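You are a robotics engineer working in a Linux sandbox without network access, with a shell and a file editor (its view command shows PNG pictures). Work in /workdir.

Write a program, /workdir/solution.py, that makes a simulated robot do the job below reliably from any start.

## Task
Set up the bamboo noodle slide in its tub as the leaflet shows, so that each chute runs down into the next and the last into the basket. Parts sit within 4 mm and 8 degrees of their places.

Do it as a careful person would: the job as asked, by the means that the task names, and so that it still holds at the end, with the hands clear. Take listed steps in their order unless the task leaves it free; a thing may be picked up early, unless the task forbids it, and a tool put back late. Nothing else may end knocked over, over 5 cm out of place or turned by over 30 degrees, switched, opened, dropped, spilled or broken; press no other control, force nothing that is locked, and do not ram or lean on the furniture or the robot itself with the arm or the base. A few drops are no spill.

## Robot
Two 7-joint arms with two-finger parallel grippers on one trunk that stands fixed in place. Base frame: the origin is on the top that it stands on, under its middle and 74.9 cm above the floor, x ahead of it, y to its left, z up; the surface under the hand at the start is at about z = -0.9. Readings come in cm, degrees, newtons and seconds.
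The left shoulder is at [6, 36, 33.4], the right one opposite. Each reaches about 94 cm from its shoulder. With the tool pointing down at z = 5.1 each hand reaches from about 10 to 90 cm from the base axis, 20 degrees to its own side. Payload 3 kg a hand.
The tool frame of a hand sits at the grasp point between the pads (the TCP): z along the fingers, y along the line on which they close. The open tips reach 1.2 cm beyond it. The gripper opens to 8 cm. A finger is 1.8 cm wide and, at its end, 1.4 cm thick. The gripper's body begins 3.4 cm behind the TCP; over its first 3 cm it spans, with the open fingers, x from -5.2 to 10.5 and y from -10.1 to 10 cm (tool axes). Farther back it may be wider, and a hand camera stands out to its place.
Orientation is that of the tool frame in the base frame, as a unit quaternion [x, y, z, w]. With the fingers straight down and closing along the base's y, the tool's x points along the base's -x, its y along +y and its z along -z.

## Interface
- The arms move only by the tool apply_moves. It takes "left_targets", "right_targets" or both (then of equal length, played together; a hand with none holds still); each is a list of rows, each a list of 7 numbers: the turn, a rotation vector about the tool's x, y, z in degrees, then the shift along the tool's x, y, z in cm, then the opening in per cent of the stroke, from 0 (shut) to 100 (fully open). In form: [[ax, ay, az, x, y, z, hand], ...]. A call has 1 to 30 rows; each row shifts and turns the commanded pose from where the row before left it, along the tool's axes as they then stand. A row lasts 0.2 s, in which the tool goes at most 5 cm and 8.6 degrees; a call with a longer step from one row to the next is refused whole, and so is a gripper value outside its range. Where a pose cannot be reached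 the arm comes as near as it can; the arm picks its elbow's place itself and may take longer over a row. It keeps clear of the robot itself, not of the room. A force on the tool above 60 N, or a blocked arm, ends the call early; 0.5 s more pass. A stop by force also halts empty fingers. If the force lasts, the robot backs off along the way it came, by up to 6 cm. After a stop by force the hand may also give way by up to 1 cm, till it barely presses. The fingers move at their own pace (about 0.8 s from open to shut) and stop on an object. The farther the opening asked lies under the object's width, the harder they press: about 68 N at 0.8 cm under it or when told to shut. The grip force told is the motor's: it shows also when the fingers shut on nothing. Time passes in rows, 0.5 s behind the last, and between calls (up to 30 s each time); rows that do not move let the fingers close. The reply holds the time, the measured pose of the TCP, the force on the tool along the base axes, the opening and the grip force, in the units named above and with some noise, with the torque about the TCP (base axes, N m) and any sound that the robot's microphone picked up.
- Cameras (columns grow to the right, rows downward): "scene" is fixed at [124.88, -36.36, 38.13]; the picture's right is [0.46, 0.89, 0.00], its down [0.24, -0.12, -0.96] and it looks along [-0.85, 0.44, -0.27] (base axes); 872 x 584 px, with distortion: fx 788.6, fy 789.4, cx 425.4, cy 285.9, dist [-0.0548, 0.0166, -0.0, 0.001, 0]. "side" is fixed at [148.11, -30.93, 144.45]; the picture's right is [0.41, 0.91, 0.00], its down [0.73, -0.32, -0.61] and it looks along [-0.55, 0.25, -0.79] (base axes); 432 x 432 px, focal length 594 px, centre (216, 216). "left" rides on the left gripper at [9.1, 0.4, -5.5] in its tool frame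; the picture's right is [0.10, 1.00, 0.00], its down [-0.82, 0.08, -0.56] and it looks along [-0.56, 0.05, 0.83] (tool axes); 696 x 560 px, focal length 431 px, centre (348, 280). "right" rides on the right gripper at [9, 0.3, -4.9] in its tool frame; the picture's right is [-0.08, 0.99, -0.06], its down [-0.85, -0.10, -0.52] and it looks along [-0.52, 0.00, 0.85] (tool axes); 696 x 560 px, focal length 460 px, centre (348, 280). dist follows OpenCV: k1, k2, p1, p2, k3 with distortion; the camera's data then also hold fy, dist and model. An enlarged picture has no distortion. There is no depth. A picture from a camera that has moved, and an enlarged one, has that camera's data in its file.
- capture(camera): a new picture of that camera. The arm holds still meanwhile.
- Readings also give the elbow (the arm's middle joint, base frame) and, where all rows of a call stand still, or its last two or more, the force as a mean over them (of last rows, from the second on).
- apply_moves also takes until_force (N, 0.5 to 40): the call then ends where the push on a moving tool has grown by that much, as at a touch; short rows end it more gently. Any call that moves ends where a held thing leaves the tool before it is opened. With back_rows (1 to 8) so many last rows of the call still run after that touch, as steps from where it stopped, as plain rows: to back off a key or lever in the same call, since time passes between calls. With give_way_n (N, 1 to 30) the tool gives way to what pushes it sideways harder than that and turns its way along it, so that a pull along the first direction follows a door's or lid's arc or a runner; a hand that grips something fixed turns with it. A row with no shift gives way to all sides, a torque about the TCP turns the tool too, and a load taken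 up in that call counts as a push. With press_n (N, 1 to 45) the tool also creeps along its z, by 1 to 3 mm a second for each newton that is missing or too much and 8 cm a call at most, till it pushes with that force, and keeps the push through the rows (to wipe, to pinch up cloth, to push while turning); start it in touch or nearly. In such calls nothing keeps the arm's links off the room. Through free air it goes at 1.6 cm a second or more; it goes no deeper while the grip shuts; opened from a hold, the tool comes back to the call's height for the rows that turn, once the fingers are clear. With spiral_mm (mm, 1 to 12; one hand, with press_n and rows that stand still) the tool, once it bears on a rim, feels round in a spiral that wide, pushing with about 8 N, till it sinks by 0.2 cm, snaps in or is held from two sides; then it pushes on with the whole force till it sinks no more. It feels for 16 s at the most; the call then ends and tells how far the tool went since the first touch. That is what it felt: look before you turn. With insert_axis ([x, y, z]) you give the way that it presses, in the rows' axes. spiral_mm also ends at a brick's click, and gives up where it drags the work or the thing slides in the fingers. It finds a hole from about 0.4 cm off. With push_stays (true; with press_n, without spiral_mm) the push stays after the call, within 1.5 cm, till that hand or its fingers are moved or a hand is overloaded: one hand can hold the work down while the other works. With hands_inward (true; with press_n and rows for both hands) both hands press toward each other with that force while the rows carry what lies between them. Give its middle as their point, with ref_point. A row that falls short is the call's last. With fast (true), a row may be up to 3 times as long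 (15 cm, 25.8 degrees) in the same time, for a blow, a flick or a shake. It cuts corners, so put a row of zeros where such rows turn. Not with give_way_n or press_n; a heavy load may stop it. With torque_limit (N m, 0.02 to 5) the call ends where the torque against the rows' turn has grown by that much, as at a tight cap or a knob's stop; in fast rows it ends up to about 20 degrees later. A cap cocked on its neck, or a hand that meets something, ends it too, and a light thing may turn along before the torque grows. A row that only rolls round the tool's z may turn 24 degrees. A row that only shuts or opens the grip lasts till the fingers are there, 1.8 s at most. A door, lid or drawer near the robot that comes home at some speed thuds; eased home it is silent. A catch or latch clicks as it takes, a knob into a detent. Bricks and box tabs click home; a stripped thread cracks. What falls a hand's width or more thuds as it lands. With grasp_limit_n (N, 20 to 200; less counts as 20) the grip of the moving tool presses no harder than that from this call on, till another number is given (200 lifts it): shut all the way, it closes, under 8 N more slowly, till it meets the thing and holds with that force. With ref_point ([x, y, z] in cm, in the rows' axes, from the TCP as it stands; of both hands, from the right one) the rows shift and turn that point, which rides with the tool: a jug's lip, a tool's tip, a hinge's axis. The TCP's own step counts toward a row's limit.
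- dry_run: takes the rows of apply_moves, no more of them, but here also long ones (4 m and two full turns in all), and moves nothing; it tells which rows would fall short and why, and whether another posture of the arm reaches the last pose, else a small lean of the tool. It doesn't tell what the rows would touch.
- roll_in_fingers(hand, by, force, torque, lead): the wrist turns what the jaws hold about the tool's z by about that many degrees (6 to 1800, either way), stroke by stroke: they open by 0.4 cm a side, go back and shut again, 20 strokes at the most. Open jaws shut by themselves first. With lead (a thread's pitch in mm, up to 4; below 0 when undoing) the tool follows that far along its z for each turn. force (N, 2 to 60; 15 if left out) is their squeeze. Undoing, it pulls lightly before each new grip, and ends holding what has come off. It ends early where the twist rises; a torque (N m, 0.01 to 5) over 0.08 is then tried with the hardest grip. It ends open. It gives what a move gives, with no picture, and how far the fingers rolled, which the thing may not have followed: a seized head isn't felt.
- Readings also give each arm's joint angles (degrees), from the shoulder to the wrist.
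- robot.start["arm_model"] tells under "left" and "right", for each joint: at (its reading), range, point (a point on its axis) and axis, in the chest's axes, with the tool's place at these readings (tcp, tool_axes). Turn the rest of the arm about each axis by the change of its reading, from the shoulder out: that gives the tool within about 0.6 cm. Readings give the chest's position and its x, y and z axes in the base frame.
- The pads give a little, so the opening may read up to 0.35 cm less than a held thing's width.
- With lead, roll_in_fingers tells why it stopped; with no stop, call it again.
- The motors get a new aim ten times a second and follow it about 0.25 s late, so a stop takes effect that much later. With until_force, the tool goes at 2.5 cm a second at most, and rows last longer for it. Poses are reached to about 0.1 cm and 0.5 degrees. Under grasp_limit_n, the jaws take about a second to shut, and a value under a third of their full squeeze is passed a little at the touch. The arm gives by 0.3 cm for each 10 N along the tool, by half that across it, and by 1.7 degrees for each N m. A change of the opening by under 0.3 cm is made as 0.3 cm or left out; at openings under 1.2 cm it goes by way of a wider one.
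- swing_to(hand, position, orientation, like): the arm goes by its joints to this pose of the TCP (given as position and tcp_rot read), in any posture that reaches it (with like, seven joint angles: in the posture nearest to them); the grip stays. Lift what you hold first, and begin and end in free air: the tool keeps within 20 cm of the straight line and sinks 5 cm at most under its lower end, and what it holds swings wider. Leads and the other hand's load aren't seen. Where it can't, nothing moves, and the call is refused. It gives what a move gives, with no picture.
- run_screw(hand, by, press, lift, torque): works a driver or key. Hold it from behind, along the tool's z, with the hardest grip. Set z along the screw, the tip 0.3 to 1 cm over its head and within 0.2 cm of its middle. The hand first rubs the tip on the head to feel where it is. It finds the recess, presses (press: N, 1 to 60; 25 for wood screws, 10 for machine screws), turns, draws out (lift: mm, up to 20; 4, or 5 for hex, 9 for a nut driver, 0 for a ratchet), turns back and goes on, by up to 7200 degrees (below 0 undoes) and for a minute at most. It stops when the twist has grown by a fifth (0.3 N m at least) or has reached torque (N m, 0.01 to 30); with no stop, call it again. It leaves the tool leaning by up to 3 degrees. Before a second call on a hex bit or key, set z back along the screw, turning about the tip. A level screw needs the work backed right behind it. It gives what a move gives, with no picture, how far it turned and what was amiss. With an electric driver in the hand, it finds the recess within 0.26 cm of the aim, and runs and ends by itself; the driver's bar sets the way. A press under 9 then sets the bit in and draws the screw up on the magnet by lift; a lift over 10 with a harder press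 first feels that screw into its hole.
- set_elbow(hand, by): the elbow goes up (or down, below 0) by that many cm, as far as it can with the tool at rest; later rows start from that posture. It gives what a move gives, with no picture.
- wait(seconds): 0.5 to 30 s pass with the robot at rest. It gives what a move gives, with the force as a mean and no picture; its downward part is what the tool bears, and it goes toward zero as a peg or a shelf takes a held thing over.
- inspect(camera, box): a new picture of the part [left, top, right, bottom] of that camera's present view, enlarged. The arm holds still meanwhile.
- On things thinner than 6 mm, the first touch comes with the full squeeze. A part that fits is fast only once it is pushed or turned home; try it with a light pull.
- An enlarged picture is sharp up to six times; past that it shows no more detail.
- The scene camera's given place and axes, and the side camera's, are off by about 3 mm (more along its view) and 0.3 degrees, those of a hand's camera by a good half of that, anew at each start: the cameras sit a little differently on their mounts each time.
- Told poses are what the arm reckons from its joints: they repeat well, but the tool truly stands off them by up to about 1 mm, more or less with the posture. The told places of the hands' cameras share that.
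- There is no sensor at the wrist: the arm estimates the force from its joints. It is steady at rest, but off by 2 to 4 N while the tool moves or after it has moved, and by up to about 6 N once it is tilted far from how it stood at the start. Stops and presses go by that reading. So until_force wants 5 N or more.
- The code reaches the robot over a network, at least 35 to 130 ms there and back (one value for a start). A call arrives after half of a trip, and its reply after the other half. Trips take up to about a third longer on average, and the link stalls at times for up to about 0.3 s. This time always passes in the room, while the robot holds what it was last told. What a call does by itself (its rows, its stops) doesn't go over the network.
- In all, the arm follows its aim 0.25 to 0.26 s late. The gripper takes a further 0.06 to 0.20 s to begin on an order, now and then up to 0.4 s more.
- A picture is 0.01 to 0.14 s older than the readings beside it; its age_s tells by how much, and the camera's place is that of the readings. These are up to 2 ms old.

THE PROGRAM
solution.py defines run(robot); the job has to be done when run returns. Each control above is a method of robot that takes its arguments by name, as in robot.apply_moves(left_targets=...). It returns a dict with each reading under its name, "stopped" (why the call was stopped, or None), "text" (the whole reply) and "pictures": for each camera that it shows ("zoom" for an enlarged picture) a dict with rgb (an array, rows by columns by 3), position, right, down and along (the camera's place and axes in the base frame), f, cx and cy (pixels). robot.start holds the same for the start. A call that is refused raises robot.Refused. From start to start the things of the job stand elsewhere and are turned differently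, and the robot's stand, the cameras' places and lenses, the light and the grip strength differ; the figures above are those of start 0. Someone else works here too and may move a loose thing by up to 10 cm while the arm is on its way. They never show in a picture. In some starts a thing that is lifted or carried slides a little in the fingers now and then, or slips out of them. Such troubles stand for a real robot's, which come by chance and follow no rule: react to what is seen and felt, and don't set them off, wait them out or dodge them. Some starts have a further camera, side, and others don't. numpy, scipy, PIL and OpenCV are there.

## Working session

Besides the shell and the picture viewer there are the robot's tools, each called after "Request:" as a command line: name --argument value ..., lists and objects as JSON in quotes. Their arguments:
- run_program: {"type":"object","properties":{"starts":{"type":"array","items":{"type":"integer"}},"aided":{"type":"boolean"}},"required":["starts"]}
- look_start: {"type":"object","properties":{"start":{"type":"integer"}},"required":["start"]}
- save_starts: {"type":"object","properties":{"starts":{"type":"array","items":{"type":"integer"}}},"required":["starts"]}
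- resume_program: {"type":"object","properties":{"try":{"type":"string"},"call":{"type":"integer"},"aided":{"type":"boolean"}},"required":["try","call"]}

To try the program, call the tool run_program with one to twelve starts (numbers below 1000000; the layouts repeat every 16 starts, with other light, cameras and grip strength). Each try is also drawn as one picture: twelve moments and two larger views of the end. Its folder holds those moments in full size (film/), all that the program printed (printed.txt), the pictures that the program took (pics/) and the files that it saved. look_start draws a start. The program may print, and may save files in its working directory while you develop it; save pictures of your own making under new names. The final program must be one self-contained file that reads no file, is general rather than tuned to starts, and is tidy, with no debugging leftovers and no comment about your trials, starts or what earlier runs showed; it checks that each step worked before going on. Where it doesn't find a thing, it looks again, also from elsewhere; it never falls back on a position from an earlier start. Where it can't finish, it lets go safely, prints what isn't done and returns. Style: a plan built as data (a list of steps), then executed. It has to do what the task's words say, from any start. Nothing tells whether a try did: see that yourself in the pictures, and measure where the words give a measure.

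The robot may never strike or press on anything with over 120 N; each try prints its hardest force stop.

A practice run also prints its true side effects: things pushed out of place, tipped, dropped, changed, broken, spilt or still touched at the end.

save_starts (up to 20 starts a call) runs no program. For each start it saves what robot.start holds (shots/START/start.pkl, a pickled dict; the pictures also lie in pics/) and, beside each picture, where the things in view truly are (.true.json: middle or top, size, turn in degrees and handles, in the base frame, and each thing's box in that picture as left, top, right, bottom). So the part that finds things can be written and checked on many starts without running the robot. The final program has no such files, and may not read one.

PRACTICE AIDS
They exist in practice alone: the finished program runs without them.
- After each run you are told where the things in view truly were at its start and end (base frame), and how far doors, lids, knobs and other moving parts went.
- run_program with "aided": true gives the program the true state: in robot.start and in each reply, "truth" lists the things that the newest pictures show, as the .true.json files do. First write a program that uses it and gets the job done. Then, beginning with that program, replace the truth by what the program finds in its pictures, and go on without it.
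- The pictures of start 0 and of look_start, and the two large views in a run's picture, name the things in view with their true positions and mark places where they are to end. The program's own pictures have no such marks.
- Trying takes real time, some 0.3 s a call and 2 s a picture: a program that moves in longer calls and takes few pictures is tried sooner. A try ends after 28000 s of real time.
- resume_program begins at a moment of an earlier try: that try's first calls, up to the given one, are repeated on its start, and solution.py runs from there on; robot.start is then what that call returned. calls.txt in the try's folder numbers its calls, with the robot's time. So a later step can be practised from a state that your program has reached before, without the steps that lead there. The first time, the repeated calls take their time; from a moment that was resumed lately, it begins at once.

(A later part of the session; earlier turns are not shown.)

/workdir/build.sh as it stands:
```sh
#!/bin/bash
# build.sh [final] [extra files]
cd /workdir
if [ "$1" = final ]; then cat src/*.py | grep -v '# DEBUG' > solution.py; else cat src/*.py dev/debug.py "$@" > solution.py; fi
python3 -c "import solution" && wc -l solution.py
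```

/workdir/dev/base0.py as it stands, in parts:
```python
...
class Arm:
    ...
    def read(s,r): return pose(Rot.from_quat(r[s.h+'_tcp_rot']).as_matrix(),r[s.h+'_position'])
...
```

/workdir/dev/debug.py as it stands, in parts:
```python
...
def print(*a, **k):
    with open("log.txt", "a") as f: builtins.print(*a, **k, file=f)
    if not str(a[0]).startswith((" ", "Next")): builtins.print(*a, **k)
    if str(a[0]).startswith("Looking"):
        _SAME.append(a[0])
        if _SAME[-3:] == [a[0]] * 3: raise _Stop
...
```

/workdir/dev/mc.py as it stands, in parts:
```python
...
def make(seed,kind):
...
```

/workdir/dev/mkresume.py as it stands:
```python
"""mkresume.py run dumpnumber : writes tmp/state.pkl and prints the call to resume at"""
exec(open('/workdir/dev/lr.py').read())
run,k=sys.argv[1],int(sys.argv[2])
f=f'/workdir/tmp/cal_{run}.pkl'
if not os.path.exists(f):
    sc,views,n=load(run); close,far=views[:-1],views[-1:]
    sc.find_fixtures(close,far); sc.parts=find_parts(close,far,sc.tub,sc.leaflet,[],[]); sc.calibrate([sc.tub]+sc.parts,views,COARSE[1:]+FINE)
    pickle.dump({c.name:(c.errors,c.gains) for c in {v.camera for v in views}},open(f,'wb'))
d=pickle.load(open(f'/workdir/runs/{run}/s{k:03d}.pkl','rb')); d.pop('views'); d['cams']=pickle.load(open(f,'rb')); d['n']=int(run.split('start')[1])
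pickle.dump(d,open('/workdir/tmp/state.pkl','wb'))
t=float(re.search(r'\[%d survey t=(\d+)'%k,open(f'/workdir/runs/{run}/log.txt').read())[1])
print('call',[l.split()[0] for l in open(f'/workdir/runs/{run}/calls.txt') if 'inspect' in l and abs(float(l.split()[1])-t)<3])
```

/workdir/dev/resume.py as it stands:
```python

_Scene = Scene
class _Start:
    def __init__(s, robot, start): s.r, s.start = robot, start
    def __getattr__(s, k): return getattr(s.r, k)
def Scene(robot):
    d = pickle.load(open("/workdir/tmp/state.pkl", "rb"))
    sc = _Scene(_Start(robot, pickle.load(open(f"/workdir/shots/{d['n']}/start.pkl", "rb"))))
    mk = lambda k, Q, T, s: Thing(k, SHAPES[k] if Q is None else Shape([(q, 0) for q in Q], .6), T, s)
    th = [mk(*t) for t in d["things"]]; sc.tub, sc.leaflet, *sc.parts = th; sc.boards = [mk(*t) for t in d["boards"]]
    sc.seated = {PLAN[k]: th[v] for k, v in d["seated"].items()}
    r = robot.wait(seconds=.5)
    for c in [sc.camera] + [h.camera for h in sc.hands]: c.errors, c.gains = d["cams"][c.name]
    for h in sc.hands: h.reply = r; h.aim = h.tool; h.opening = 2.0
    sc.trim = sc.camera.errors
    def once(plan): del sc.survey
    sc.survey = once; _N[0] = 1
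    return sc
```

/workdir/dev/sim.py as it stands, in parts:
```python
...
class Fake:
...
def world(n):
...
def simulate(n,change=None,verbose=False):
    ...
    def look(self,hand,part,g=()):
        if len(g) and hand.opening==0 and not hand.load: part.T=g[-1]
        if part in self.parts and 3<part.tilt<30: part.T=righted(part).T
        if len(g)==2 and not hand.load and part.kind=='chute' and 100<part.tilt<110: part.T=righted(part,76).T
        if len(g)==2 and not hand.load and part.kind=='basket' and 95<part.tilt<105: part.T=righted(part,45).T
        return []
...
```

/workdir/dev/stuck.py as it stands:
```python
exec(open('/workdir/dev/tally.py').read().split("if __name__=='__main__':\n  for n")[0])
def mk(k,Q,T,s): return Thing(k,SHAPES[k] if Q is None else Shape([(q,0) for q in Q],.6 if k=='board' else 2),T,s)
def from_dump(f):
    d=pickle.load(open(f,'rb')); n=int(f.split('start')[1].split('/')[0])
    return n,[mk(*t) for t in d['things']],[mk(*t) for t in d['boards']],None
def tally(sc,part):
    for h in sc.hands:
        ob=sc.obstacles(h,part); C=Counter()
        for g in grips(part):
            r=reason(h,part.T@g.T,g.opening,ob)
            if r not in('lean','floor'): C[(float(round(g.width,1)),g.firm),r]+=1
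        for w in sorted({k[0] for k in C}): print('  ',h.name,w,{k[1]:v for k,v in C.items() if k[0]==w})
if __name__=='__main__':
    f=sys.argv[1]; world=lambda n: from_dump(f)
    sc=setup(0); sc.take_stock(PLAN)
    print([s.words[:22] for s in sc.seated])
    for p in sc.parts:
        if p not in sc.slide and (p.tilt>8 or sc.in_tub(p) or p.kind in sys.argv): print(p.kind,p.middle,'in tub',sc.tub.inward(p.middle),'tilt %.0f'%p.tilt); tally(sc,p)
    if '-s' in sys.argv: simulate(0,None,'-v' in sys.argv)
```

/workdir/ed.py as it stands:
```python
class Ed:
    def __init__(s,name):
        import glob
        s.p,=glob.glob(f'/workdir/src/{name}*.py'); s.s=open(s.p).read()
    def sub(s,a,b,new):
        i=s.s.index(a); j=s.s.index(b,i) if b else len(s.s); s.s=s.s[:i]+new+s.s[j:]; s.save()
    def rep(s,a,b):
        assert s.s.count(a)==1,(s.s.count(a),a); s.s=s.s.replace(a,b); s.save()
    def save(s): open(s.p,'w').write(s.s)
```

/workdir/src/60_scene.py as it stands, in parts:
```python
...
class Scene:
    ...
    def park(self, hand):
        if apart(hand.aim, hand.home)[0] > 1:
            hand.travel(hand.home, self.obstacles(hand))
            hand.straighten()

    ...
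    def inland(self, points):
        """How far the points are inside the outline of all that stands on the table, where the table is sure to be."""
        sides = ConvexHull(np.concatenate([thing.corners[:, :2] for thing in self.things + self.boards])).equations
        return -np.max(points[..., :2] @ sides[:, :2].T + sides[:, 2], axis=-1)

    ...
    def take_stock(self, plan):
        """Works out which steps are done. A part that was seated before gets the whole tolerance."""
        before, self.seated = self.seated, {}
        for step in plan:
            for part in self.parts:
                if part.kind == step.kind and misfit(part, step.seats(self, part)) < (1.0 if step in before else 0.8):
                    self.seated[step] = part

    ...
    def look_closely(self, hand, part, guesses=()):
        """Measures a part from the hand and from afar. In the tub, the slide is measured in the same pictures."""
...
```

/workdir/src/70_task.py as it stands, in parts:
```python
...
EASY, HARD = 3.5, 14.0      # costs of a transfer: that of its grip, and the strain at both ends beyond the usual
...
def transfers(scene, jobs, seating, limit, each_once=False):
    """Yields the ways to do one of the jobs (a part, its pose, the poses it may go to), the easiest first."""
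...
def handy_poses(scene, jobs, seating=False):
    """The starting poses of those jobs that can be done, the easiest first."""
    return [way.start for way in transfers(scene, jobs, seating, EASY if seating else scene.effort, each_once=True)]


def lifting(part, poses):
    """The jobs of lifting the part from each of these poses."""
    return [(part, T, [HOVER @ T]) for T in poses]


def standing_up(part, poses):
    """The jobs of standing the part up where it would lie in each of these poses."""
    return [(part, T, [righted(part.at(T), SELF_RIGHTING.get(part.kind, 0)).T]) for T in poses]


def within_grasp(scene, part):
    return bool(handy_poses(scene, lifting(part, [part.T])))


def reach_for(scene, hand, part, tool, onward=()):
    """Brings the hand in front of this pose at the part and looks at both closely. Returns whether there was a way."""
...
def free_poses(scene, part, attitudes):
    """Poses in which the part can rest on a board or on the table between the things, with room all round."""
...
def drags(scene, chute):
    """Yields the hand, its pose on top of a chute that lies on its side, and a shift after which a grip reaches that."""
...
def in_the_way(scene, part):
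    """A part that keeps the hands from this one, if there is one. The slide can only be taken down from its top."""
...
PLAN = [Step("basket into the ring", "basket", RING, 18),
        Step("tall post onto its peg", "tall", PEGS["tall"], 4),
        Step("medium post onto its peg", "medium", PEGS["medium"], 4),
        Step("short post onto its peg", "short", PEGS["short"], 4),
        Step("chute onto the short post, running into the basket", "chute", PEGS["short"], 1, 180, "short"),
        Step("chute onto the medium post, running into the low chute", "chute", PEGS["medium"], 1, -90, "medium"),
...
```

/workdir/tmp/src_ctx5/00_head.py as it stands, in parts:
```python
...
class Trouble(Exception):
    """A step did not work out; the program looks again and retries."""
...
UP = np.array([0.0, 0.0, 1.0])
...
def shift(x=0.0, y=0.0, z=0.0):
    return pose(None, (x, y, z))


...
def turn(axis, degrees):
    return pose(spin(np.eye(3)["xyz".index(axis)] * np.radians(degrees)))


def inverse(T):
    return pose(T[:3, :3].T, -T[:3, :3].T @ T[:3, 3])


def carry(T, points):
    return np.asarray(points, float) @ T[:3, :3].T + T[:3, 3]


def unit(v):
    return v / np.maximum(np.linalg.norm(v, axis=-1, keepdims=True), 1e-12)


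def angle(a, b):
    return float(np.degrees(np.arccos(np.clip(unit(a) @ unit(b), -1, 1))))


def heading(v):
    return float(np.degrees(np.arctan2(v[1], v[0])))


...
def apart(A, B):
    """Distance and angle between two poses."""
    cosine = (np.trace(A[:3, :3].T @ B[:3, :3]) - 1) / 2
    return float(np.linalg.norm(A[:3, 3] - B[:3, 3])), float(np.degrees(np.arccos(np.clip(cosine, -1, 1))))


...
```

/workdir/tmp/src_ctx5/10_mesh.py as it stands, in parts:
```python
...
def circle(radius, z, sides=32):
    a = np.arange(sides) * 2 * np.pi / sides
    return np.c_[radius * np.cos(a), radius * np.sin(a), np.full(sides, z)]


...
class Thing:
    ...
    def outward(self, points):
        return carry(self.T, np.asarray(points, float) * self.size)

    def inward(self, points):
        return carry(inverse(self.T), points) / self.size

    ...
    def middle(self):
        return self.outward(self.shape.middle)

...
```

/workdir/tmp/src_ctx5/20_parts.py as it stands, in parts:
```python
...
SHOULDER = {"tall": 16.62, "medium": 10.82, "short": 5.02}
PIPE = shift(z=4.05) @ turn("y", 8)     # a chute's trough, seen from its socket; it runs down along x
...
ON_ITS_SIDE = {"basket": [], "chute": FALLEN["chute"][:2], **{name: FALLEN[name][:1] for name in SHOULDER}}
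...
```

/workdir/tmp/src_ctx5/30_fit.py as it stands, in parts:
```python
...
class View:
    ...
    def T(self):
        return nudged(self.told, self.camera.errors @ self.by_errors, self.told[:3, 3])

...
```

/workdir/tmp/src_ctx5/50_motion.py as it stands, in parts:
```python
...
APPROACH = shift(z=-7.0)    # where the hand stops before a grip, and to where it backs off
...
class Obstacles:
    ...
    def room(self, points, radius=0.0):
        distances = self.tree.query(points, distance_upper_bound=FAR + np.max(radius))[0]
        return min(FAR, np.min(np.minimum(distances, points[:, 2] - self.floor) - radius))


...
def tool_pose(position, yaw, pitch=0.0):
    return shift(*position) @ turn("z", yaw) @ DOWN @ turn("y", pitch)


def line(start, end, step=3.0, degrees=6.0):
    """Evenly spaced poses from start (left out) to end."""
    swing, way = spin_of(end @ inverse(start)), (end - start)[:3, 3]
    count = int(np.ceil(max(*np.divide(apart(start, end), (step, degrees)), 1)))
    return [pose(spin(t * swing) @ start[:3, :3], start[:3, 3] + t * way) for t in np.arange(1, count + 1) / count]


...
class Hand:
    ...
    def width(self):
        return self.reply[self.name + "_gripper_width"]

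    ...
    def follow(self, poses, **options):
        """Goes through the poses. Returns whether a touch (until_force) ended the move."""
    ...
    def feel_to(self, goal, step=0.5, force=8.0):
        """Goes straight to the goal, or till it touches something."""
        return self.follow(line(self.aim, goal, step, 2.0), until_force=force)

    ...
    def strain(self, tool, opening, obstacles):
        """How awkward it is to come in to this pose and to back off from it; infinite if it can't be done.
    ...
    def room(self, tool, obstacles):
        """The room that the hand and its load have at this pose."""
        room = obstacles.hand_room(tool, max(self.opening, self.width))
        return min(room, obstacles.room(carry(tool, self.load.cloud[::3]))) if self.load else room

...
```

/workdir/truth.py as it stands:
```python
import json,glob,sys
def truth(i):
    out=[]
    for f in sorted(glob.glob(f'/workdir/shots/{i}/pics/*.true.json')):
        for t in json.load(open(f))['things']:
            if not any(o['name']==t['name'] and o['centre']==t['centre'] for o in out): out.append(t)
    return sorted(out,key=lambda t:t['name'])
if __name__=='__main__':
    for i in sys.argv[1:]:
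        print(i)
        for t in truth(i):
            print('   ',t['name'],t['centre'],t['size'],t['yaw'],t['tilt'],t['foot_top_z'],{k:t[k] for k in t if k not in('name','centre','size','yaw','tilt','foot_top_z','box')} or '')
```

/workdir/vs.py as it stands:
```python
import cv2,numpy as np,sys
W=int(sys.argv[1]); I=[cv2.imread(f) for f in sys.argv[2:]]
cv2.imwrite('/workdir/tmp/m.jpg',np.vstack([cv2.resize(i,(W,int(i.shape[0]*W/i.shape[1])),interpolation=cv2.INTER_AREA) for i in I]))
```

```bash
cd /workdir && export OMP_NUM_THREADS=1 OPENBLAS_NUM_THREADS=1 && python3 - <<'E'
from ed import Ed
e=Ed('70')
e.sub('def drags(','def in_the_way(','''def drags(scene, part):
    """Yields a hand, its pose on top of a part that lies on its side, and a stroke toward where a grip reaches that.

    A chute is drawn lengthwise, lest it tip. A post may also roll, half as far as the fingers go, for a tip's width.
    """
    obstacles, rolls = {hand: scene.obstacles(hand, part) for hand in scene.hands}, part.kind in SHOULDER
    ends, radius = SPINES[part.kind]
    spine = np.linspace(*part.outward(ends), 7)[1:-1]
    along, spread = unit((spine[-1] - spine[0]) * [1, 1, 0]), part.cloud - part.middle
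    core = part.cloud - (spread - np.outer(spread @ along, along)) / 4     # the skin may brush what it lies against
    goals = []
    for way in carry(turn("z", heading(along)), circle(1, 0, 36)):
        if rolls or -0.55 < way @ part.T[:3, :3] @ PIPE[:3, 2] < 0.2:
            free = [min(each.room(core + way * far) for each in obstacles.values()) > 0.3 for far in range(1, 16)]
            goals += [shift(*way * far) @ part.T for far in range(3, 16, 3)
                      if all(free[:far]) and scene.inland(part.middle + way * far) > -5]
    tools = [tool_pose(point, yaw, pitch) @ shift(z=-radius * part.size - 1.35)
             for point in spine for yaw in range(0, 360, 12) for pitch in (0, 15, -15)]
    starts = [(hand.strain(tool, 0, obstacles[hand]), hand, tool) for hand in scene.hands for tool in tools]
    starts = sorted((start for start in starts if start[0] < np.inf), key=lambda start: start[0])
    anyhow = [] if within_grasp(scene, part) else lifting(part, goals)
    for goal in handy_poses(scene, standing_up(part, goals)) + handy_poses(scene, anyhow):
        way = (goal - part.T)[:3, 3]
        roll = rolls * (way - along * (way @ along))
        way, roll = np.array([way, roll]) / max(1, np.linalg.norm(roll) / 1.3)
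        for _, hand, tool in starts[:40]:
            first, last = shift(*-roll / 2) @ tool, shift(*way + roll / 2) @ tool
            if all(hand.strain(T, 0, obstacles[hand]) < np.inf for T in [first, *line(first, last, 1.5)]):
                yield hand, first, last
                break


def drag_clear(scene, part):
    """Draws a part that no grip reaches toward the open, under the shut fingers. Returns whether there was a way to."""
    for hand, first, last in drags(scene, part):
        before, stroke, hand.opening = part.T, last @ inverse(first), 0
        if reach_for(scene, hand, part, first, line(first, last)):
            print("   drag reach", hand.name, part.middle.round(1), "cost 0 by", stroke[:3, 3].round(1), "lean %.0f" % angle(first[:3, 2], -UP))  # DEBUG
            if apart(part.T, before)[0] > 0.6:
                raise Trouble(f"the {part.name} has shifted")
            if hand.feel_to(shift(z=1) @ first) or not hand.feel_to(shift(z=-0.8) @ first, 0.25, 6):
                raise Trouble(f"the fingers missed the {part.name}")
            hand.follow(line(hand.aim, stroke @ hand.aim, 0.5), press_n=7, insert_axis=(-hand.aim[2, :3]).tolist())
            hand.aim = hand.tool
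            hand.follow(line(hand.aim, hand.aim @ APPROACH, 1.0))
            scene.look_closely(hand, part, line(before, stroke @ before, 1.5))
            print("   dragged", (part.T - before)[:3, 3].round(1), apart(part.T, before))  # DEBUG
            if apart(part.T, before)[0] < 0.6:
                raise Trouble(f"the {part.name} doesn't slide")
            scene.park(hand)
            return True
    return False


''')
e.rep('if part.kind == "chute" and 55 < part.tilt < 135)','if part.kind in SPINES and 55 < part.tilt < 135)')
e=Ed('20')
e.rep('''# Tilts from which''','''# The ends of the axes of the long parts, and their radii.
SPINES = {"chute": (carry(PIPE, [(-8, 0, 0), (8, 0, 0)]), 2.2),
          **{name: ([0 * UP, height * UP], 1.8) for name, height in SHOULDER.items()}}
# Tilts from which''')
E
sed -i "s/if len(g) and hand.opening==0 and not hand.load: part.T=g\[-1\]/if len(g) and hand.opening==0 and not hand.load:\n            d=(g[-1]-part.T)[:3,3]; a=part.T[:3,2]; part.T=shift(*d-(part.kind in SHOULDER)*(d-a*(d@a))\/2)@part.T/" dev/sim.py
time python3 dev/stuck.py runs/022_start81/s005.pkl -s -v | tail -n +7 | head -14 | cut -c1-150; time python3 dev/stuck.py runs/022_start86/s025.pkl -s -v | tail -n +7 | head -14 | cut -c1-150; python3 dev/mc.py 2 1 post
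```

```text
0 OK cpu 94 nr 0 tr 0 DRAG l~t7 r~t14 l:t9 l:m3 r:s4 r:c5 l:c4 l:c3
Next: tall post onto its peg.
   drag reach left [31.4 -9.2  1.6] cost 0 by [ 0.8 -7.8 -0. ] lean 15
   dragged [-0.4 -7.5 -0. ] (7.486393718337077, 2.091309789151873e-06)
Next: tall post onto its peg.
   reach left tall [ 31.  -16.7   1.6] cost 7.9 grip 64 [-0.2 -0.1  4.3] lean 20 open 5.8 STOPOVER
   carry strain 4.9 rows 50 top 25
Next: tall post onto its peg.
   reach right tall [ 36.1 -30.2   2.4] cost 14.5 grip 1701 [-0.7  0.1 14.4] lean 30 open 4.4 STOPOVER
   carry strain 4.6 rows 24 top 13
Next: tall post onto its peg.
   reach left tall [ 45.4 -22.    2.4] cost 9.5 grip 964 [-0.3 -0.  14.6] lean 35 open 5.8 
   carry strain 4.8 rows 40 top 26
Next: medium post onto its peg.
0 OK cpu 97 nr 0 tr 0 DRAG r~m8 r~m9 r:m3 l:s4 l:c3 l:c4 r:c6
Next: medium post onto its peg.
   drag reach right [46.6 -2.8  1.1] cost 0 by [-2.9 -3.3  0. ] lean 0
   dragged [-3.2 -2.  -0. ] (3.8009132380192523, 2.4148365394514667e-06)
Next: medium post onto its peg.
   reach right medium [43.4 -4.9  1.1] cost 8.9 grip 1673 [-0.7  0.   5.2] lean 15 open 4.6 STOPOVER
   carry strain 2.9 rows 25 top 9
Next: medium post onto its peg.
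   reach right medium [ 51.  -12.8   1.8] cost 9.1 grip 864 [-0.3  0.   9.4] lean 35 open 6.0 STOPOVER
   carry strain 4.2 rows 38 top 26
Next: medium post onto its peg.
   reach right medium [ 54. -18.   6.] cost 3.4 grip 438 [-0.   0.   9.6] lean 0 open 6.0 
   carry strain 3.5 rows 32 top 20
Next: short post onto its peg.
Still running in the background as job /tmp/bash_jobs.1000/ea4ef90234b4 (pid 8177).
real	1m42.394s
user	1m40.731s
sys	0m0.459s

real	1m44.051s
user	1m42.587s
sys	0m0.271s
```

Request:
save_starts --starts '[64,65,68,72,73,74,75,77,81,86,93,94]'

```text
shots/64: start.pkl, pics/000_scene.true.json, pics/000_right.true.json, pics/000_left.true.json, pics/000_side.true.json
shots/65: start.pkl, pics/000_scene.true.json, pics/000_right.true.json, pics/000_left.true.json, pics/000_side.true.json
shots/68: start.pkl, pics/000_scene.true.json, pics/000_right.true.json, pics/000_left.true.json, pics/000_side.true.json
shots/72: start.pkl, pics/000_scene.true.json, pics/000_right.true.json, pics/000_left.true.json, pics/000_side.true.json
shots/73: start.pkl, pics/000_scene.true.json, pics/000_right.true.json, pics/000_left.true.json, pics/000_side.true.json
shots/74: start.pkl, pics/000_scene.true.json, pics/000_right.true.json, pics/000_left.true.json, pics/000_side.true.json
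shots/75: start.pkl, pics/000_scene.true.json, pics/000_right.true.json, pics/000_left.true.json, pics/000_side.true.json
shots/77: start.pkl, pics/000_scene.true.json, pics/000_right.true.json, pics/000_left.true.json, pics/000_side.true.json
shots/81: start.pkl, pics/000_scene.true.json, pics/000_right.true.json, pics/000_left.true.json, pics/000_side.true.json
shots/86: start.pkl, pics/000_scene.true.json, pics/000_right.true.json, pics/000_left.true.json, pics/000_side.true.json
shots/93: start.pkl, pics/000_scene.true.json, pics/000_right.true.json, pics/000_left.true.json, pics/000_side.true.json
shots/94: start.pkl, pics/000_scene.true.json, pics/000_right.true.json, pics/000_left.true.json, pics/000_side.true.json
```

```bash
cd /workdir && export OMP_NUM_THREADS=1 OPENBLAS_NUM_THREADS=1 && kill -- -$(cat /tmp/bash_jobs.1000/ea4ef90234b4/pid); cat > tmp/x.py <<'E'
src=open('/workdir/dev/mc.py').read().split("kind=next(")[0]; exec(src)
exec(open('/workdir/dev/tally.py').read().split("\n",1)[1].split("def setup")[0])
n,ch=make(2,'post'); alt,th,B,F=world(n); ch(th,B); print()
rb=Fake(alt); sc=Scene(rb); sc.tub,sc.leaflet,*sc.parts=th; sc.boards=B
for h in sc.hands: sc.park(h)
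sc.take_stock(PLAN); p=[p for p in sc.parts if p.kind=='tall'][0]
print(sc.leaflet.inward(p.outward(SPINES['tall'][0])), sc.leaflet.shape.corners)
for sc.effort in (14,np.inf):
    t=time.time(); print(next(drags(sc,p),None),time.time()-t)
E
timeout 500 python3 tmp/x.py
```

```text
seed 2 step 1 [ 24. -15.   1.] tilt 90 
[[  4.65 -12.25   1.91]
 [ -1.91 -27.71   1.91]] [[ -5.43 -21.    26.2 ]
 [ -5.43  21.    26.2 ]
 [ -5.17 -21.    26.35]
 [ -5.17  21.    26.35]
 [  9.47 -21.     0.4 ]
 [  9.47  21.     0.4 ]
 [  9.73 -21.     0.55]
 [  9.73  21.     0.55]]
None 126.0376410484314
None 120.6600079536438
```

```bash
cd /workdir && export OMP_NUM_THREADS=1 OPENBLAS_NUM_THREADS=1 && python3 - <<'E'
from ed import Ed
e=Ed('70')
e.rep('''    """The starting poses of those jobs that can be done, the easiest first."""
    return [way.start for way in transfers(scene, jobs, seating, EASY if seating else scene.effort, each_once=True)]
''','''    """Yields the starting poses of those jobs that can be done, the easiest first."""
    return (way.start for way in transfers(scene, jobs, seating, EASY if seating else scene.effort, each_once=True))
''')
e.rep("return bool(handy_poses(scene, lifting(part, [part.T])))","return any(transfers(scene, lifting(part, [part.T]), False, scene.effort))")
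e.rep("yield handy_poses(scene, [(part, T, seats) for T in upright], seating=True)","yield list(handy_poses(scene, [(part, T, seats) for T in upright], seating=True))")
e.rep("lying = handy_poses(scene, standing_up(part, free_poses(scene, part, ON_ITS_SIDE[part.kind])))","lying = list(handy_poses(scene, standing_up(part, free_poses(scene, part, ON_ITS_SIDE[part.kind]))))")
e.rep("for goal in handy_poses(scene, standing_up(part, goals)) + handy_poses(scene, anyhow):","for goal in itertools.chain(handy_poses(scene, standing_up(part, goals)), handy_poses(scene, anyhow)):")
E
cat > tmp/stop3.py <<'E'

SPARE_ROUNDS = -2
E
python3 dev/mkresume.py 022_start81 5 && ./build.sh dev/resume.py tmp/stop3.py
```

```text
call ['183']
1836 solution.py
```

Request:
resume_program --try "022_start81" --call 183

```text
start 81: the program ran to its end; ended at 962 s after 238 calls; force stops 0; side effects: none; picture: runs/024_start81/film.png
truly, at the start (base frame, cm): noodle tub middle [50.4, 5.3, 1.4], turned 72.0 degrees; catch basket middle [60.0, -26.8, 2.6], turned -63.0 degrees; short bamboo post middle [52.1, -30.8, 3.7], turned -127.0 degrees; bamboo chute middle [66.9, 31.5, 3.5], turned -123.0 degrees; medium bamboo post middle [45.7, -16.0, 6.5], turned 98.0 degrees; bamboo chute middle [60.4, 35.8, 3.5], turned -123.0 degrees; tall bamboo post middle [38.8, -25.1, 9.2], turned -90.0 degrees; bamboo chute middle [36.0, 32.6, 2.7], turned -4.0 degrees; bamboo post board middle [49.2, -23.3, 0.3], turned 69.0 degrees; chute board middle [60.3, 35.6, 0.7], turned 57.0 degrees
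truly, at the end (base frame, cm): noodle tub middle [50.4, 5.3, 1.4], turned 72.0 degrees; catch basket middle [53.5, -3.3, 3.0], turned 55.0 degrees; short bamboo post middle [52.1, -30.8, 3.7], turned -127.0 degrees; bamboo chute middle [66.9, 31.5, 3.5], turned -123.0 degrees; medium bamboo post middle [45.7, -16.0, 6.5], turned 98.0 degrees; bamboo chute middle [60.4, 35.8, 3.5], turned -123.0 degrees; tall bamboo post middle [33.2, -24.3, 2.2], turned -120.0 degrees; bamboo chute middle [36.0, 32.6, 2.7], turned -4.0 degrees
Looking again: the left hand fell short of its aim.
Looking again: the left hand fell short of its aim.
Looking again: there is no free way for the tall post.
The tall post is let down where it is: there is no free way for the tall post.
Looking again: there is no free way for the tall post.
Not done: tall post onto its peg; medium post onto its peg; short post onto its peg; chute onto the short post, running into the basket; chute onto the medium post, running into the low chute; chute onto the tall post, running into the middle chute
```

```bash
cd /workdir && grep -v "^         \|unmoved" runs/024_start81/log.txt | cut -c1-260; grep -A9 survey runs/024_start81/log.txt | grep tall
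```

```text
Next: tall post onto its peg.
      [2 close t=421 cpu=25] tall 0.97 [31.37 -9.18  1.64] yaw -13.2 tilt 90.0 | tub 0.00 [50.47  5.35  1.43] yaw 71.9 tilt 0.0
   drag reach left [31.4 -9.2  1.6] cost 0 by [ 0.8 -7.8 -0. ] lean 15
      short by [ 0.04  0.07 -1.31] 0.0030242366678419745 [  38.8   53.2   32.    91.3  -22.1   56.5 -139. ] [-0.5, -0.1, 0.0] ["left joints allow a turn about the tool's z of: [80.0, -290.0]"]
Looking again: the left hand fell short of its aim.
      [3 survey t=525 cpu=63] tub 0.00 [50.48  5.37  1.42] yaw 71.9 tilt 0.0
Next: tall post onto its peg.
      [4 close t=568 cpu=85] tall 1.03 [ 30.88 -14.71   1.64] yaw 157.6 tilt 90.0 | tub 0.00 [50.48  5.37  1.42] yaw 71.9 tilt 0.0
   drag reach left [ 30.9 -14.7   1.6] cost 0 by [-0.4 -7.8 -0. ] lean 15
      short by [ 0.02  0.04 -1.82] 0.15806805077981678 [  37.8   51.6   31.8   94.5  -25.    56.8 -149. ] [0.3, 2.0, 0.2] ["left joints allow a turn about the tool's z of: [70.0, -300.0]"]
Looking again: the left hand fell short of its aim.
      [5 survey t=672 cpu=128] tub 0.00 [50.48  5.37  1.45] yaw 71.9 tilt 0.0
Next: tall post onto its peg.
   reach left tall [ 28.4 -19.2   1.6] cost 11.9 grip 292 [-0.4 -0.6  4.4] lean 15 open 4.4 STOPOVER
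      [6 close t=713 cpu=151] tall 0.98 [ 28.32 -19.3    1.58] yaw -19.7 tilt 90.1 | tub 0.00 [50.48  5.37  1.45] yaw 71.9 tilt 0.0
      settle [-0.06 -0.17  0.23]
      settle [-0.06 -0.01  0.14]
      settle [-0.04 -0.02  0.06]
   gripped 3.35 3.45 miss [-0.1   0.01  0.06]
   carry strain 4.7 rows 36 top 19
      [7 close t=734 cpu=153] tall 1.15 [ 33.52 -25.63   4.68] yaw 99.0 tilt 91.6 | tub 0.00 [50.48  5.37  1.45] yaw 71.9 tilt 0.0
      in hand moved [ 0.04 -0.11 -0.01] [-0.  -1.7  0.1]
   at [-0.06 -0.05  2.38] deg 1.6
      settle [ 0.05 -0.11 -0.06]
      settle [ 0.02 -0.02  0.04]
   touched [ 0.03  0.01 -0.11] [-0.2, -1.6, 0.5]
      [8 close t=739 cpu=154] tall 1.12 [ 33.59 -25.55   2.41] yaw 100.6 tilt 89.9 | tub 0.00 [50.48  5.37  1.45] yaw 71.9 tilt 0.0
      in hand moved [0.01 0.01 0.02] [-0.   0.3  0. ]
   at [ 0.01  0.   -0.15] deg 0.4
      [9 close t=742 cpu=155] tall 1.12 [ 33.35 -25.47   2.2 ] yaw 95.3 tilt 94.6 | tub 0.00 [50.48  5.37  1.45] yaw 71.9 tilt 0.0
   left at [-0.27  0.21  0.36] deg 8.8
Next: tall post onto its peg.
   reach left tall [ 33.4 -25.5   2.2] cost 10.0 grip 927 [-0.6 -0.3 10.4] lean 16 open 4.4 STOPOVER
      [10 close t=775 cpu=166] tall 1.12 [ 33.34 -25.45   2.21] yaw 99.4 tilt 94.6 | tub 0.00 [50.48  5.37  1.45] yaw 71.9 tilt 0.0
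      settle [-0.02  0.28 -0.62]
      settle [-0.03  0.13 -0.31]
      settle [ 0.05  0.05 -0.06]
   gripped 3.35 3.45 miss [-0.06 -0.01 -0.04]
Looking again: there is no free way for the tall post.
The tall post is let down where it is: there is no free way for the tall post.
      [11 survey t=885 cpu=203] tub 0.00 [50.48  5.37  1.44] yaw 71.9 tilt 0.0
Next: tall post onto its peg.
   reach left tall [ 33.4 -25.6   2.2] cost 11.8 grip 1897 [-0.6 -0.3 10.1] lean 21 open 4.4 STOPOVER
      [12 close t=926 cpu=214] tall 1.06 [ 33.34 -25.54   2.21] yaw 96.0 tilt 94.8 | tub 0.00 [50.48  5.37  1.44] yaw 71.9 tilt 0.0
      settle [-0.39  0.2  -0.34]
      settle [-0.13  0.08 -0.17]
      settle [-0.11  0.1  -0.04]
   gripped 3.37 3.45 miss [-0.   -0.04 -0.05]
Looking again: there is no free way for the tall post.
   carry strain 4.6 rows 18 top 9
Not done: tall post onto its peg; medium post onto its peg; short post onto its peg; chute onto the short post, running into the basket; chute onto the medium post, running into the low chute; chute onto the tall post, running into the middle chute
         tall 0.95 [ 30.89 -14.71   1.59] yaw 157.5 tilt 89.9
Next: tall post onto its peg.
         tall 0.91 [ 28.4  -19.23   1.59] yaw -19.6 tilt 90.0
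Next: tall post onto its peg.
         tall 0.96 [ 33.39 -25.55   2.17] yaw 95.8 tilt 94.7
Next: tall post onto its peg.
```

```bash
cd /workdir && grep leaflet runs/024_start81/log.txt | grep -v unmoved; grep leaflet runs/022_start81/log.txt | grep -v unmoved | tail -1; python3 - <<'E'
import glob,re,numpy as np
R={'left':[],'right':[]}
for f in glob.glob('runs/02[12]_*/log.txt'):
    h=None
    for l in open(f):
        if ' reach ' in l and 'cost' in l: h=l.split()[1]; P=[float(x) for x in re.findall(r'-?\d+\.\d*',l)[:3]]
        elif 'settle' in l and h in R: R[h].append([float(x) for x in re.findall(r'-?\d+\.\d*',l)]+P); h=None
for h in R:
    A=np.array(R[h]); 
    for lo,hi in((-60,-20),(-20,10),(10,60)):
        B=A[(A[:,4]>lo)&(A[:,4]<=hi)]
        if len(B): print(h,lo,hi,len(B),B[:,:3].mean(0).round(2),B[:,:3].std(0).round(2),np.linalg.norm(B[:,:3],axis=1).max().round(2))
E
python3 vs.py 1600 runs/024_start81/d002_close.jpg runs/024_start81/d004_close.jpg runs/024_start81/d010_close.jpg
```

```text
         leaflet 0.75 [24.82  4.1  13.22] yaw -12.3 tilt 0.0
         leaflet 0.77 [24.67  4.16 13.23] yaw -12.8 tilt 0.0
         leaflet 0.81 [24.67  4.16 13.22] yaw -12.8 tilt 0.0
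         leaflet 0.76 [24.82  4.09 13.21] yaw -12.4 tilt 0.0Traceback (most recent call last):
  File "<stdin>", line 9, in <module>
ValueError: setting an array element with a sequence. The requested array has an inhomogeneous shape after 1 dimensions. The detected shape was (125,) + inhomogeneous part.
```

View /workdir/tmp/m.jpg

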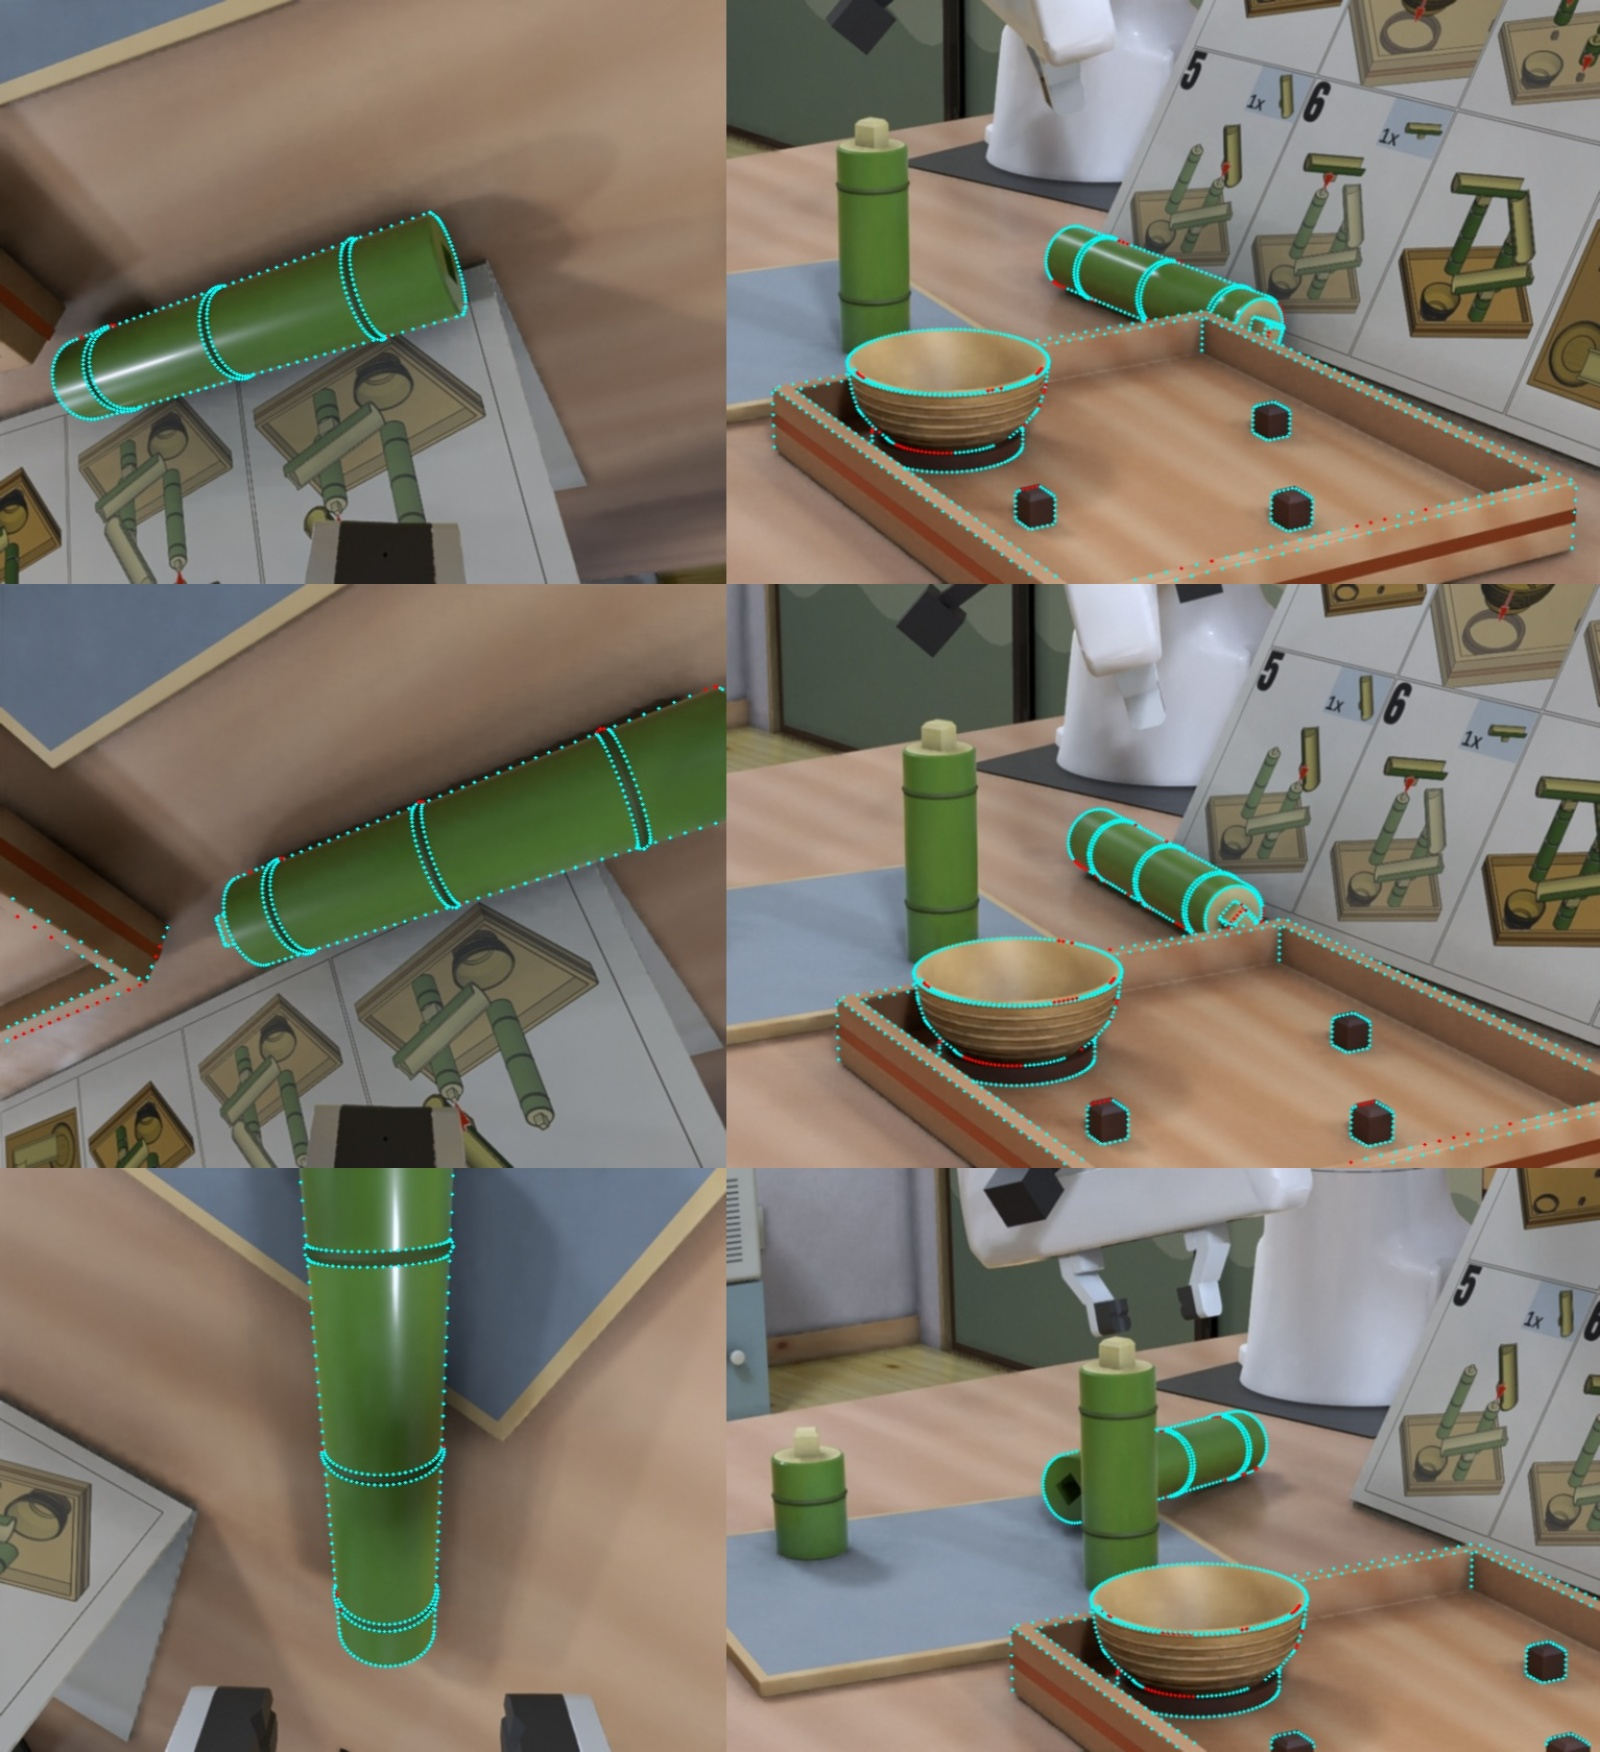

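```bash
cd /workdir && export OMP_NUM_THREADS=1 OPENBLAS_NUM_THREADS=1 && python3 - <<'E'
import glob,re,numpy as np
R={'left':[],'right':[]}
for f in glob.glob('runs/02[12]_*/log.txt'):
    h=None
    for l in open(f):
        if ' reach ' in l and 'cost' in l: h=l.split()[1]; P=[float(x) for x in re.findall(r'-?\d+\.\d*',l)[:3]]
        elif 'settle' in l and h in R: R[h].append([float(x) for x in re.findall(r'-?\d+\.\d*',l)][-3:]+P); h=None
for h in R:
    A=np.array(R[h]); 
    for lo,hi in((-60,-20),(-20,10),(10,60)):
        B=A[(A[:,4]>lo)&(A[:,4]<=hi)]
        if len(B): print(h,lo,hi,len(B),B[:,:3].mean(0).round(2),B[:,:3].std(0).round(2),np.linalg.norm(B[:,:3],axis=1).max().round(2))
E
timeout 300 python3 dev/stuck.py runs/024_start81/s011.pkl -s -v | tail -n +7 | head -12 | cut -c1-150
```

```text
left -60 -20 19 [-0.04  0.01 -0.07] [0.2  0.07 0.13] 0.61
left -20 10 37 [-0.01 -0.02  0.01] [0.14 0.08 0.13] 0.44
left 10 60 69 [ 0.02 -0.02 -0.03] [0.09 0.09 0.1 ] 0.31
right -60 -20 50 [ 0.02 -0.   -0.02] [0.12 0.11 0.1 ] 0.44
right -20 10 43 [-0.01  0.01 -0.02] [0.14 0.12 0.14] 0.5
right 10 60 15 [-0.03  0.   -0.04] [0.19 0.11 0.23] 0.52
0 OK cpu 17 nr 0 tr 0 l~t10 r:t12 l:m3 r:s4 r:c5 l:c4 l:c3
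Next: tall post onto its peg.
   reach left tall [ 33.4 -25.6   2.2] cost 10.2 grip 927 [-0.6 -0.3 10.4] lean 16 open 4.4 STOPOVER
   carry strain 3.8 rows 19 top 10
Next: tall post onto its peg.
   reach right tall [ 37.7 -31.4   2.4] cost 12.2 grip 881 [-0.3  0.1 14.6] lean 38 open 4.4 
   carry strain 5.6 rows 66 top 26
Next: medium post onto its peg.
   reach left medium [ 45.8 -16.    6.5] cost 3.3 grip 0 [-0.   0.   9.2] lean 0 open 5.8 
   carry strain 3.6 rows 41 top 20
Next: short post onto its peg.
   reach right short [ 52.2 -30.8   3.7] cost 4.1 grip 330 [ 0.  -0.   3.6] lean 0 open 5.8 
```

```bash
cd /workdir && awk '$2>772 && $2<830 || $2>920' runs/024_start81/calls.txt | awk '{printf "%s:%s:%s ", $1,$2,substr($4,1,3)}'
```

```text
335:775.3:app 336:775.4:cap 337:775.5:ins 338:776.1:ins 339:778.6:app 340:779.6:app 341:780.5:app 342:781.5:app 343:785.0:app 344:786.4:app 345:788.0:app 346:789.5:app 347:791.3:app 348:794.6:app 349:795.5:app 350:797.6:app 351:797.8:dry 352:804.4:app 353:808.5:app 354:808.6:dry 355:815.6:app 356:816.3:app 357:816.4:cap 358:816.5:dry 359:821.2:app 360:821.3:cap 361:821.4:dry 362:826.2:app 363:826.2:cap 364:826.3:dry 365:829.1:app 366:829.1:cap 367:829.3:dry 400:922.5:app 401:926.5:app 402:926.5:cap 403:926.6:ins 404:927.1:ins 405:929.6:app 406:930.5:app 407:931.5:app 408:932.4:app 409:936.0:app 410:937.4:app 411:939.0:app 412:940.5:app 413:942.2:app 414:942.6:dry 415:947.0:app 416:949.0:app 417:949.9:app 418:951.8:app 419:952.0:dry 420:958.6:app 421:961.9:app 
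```

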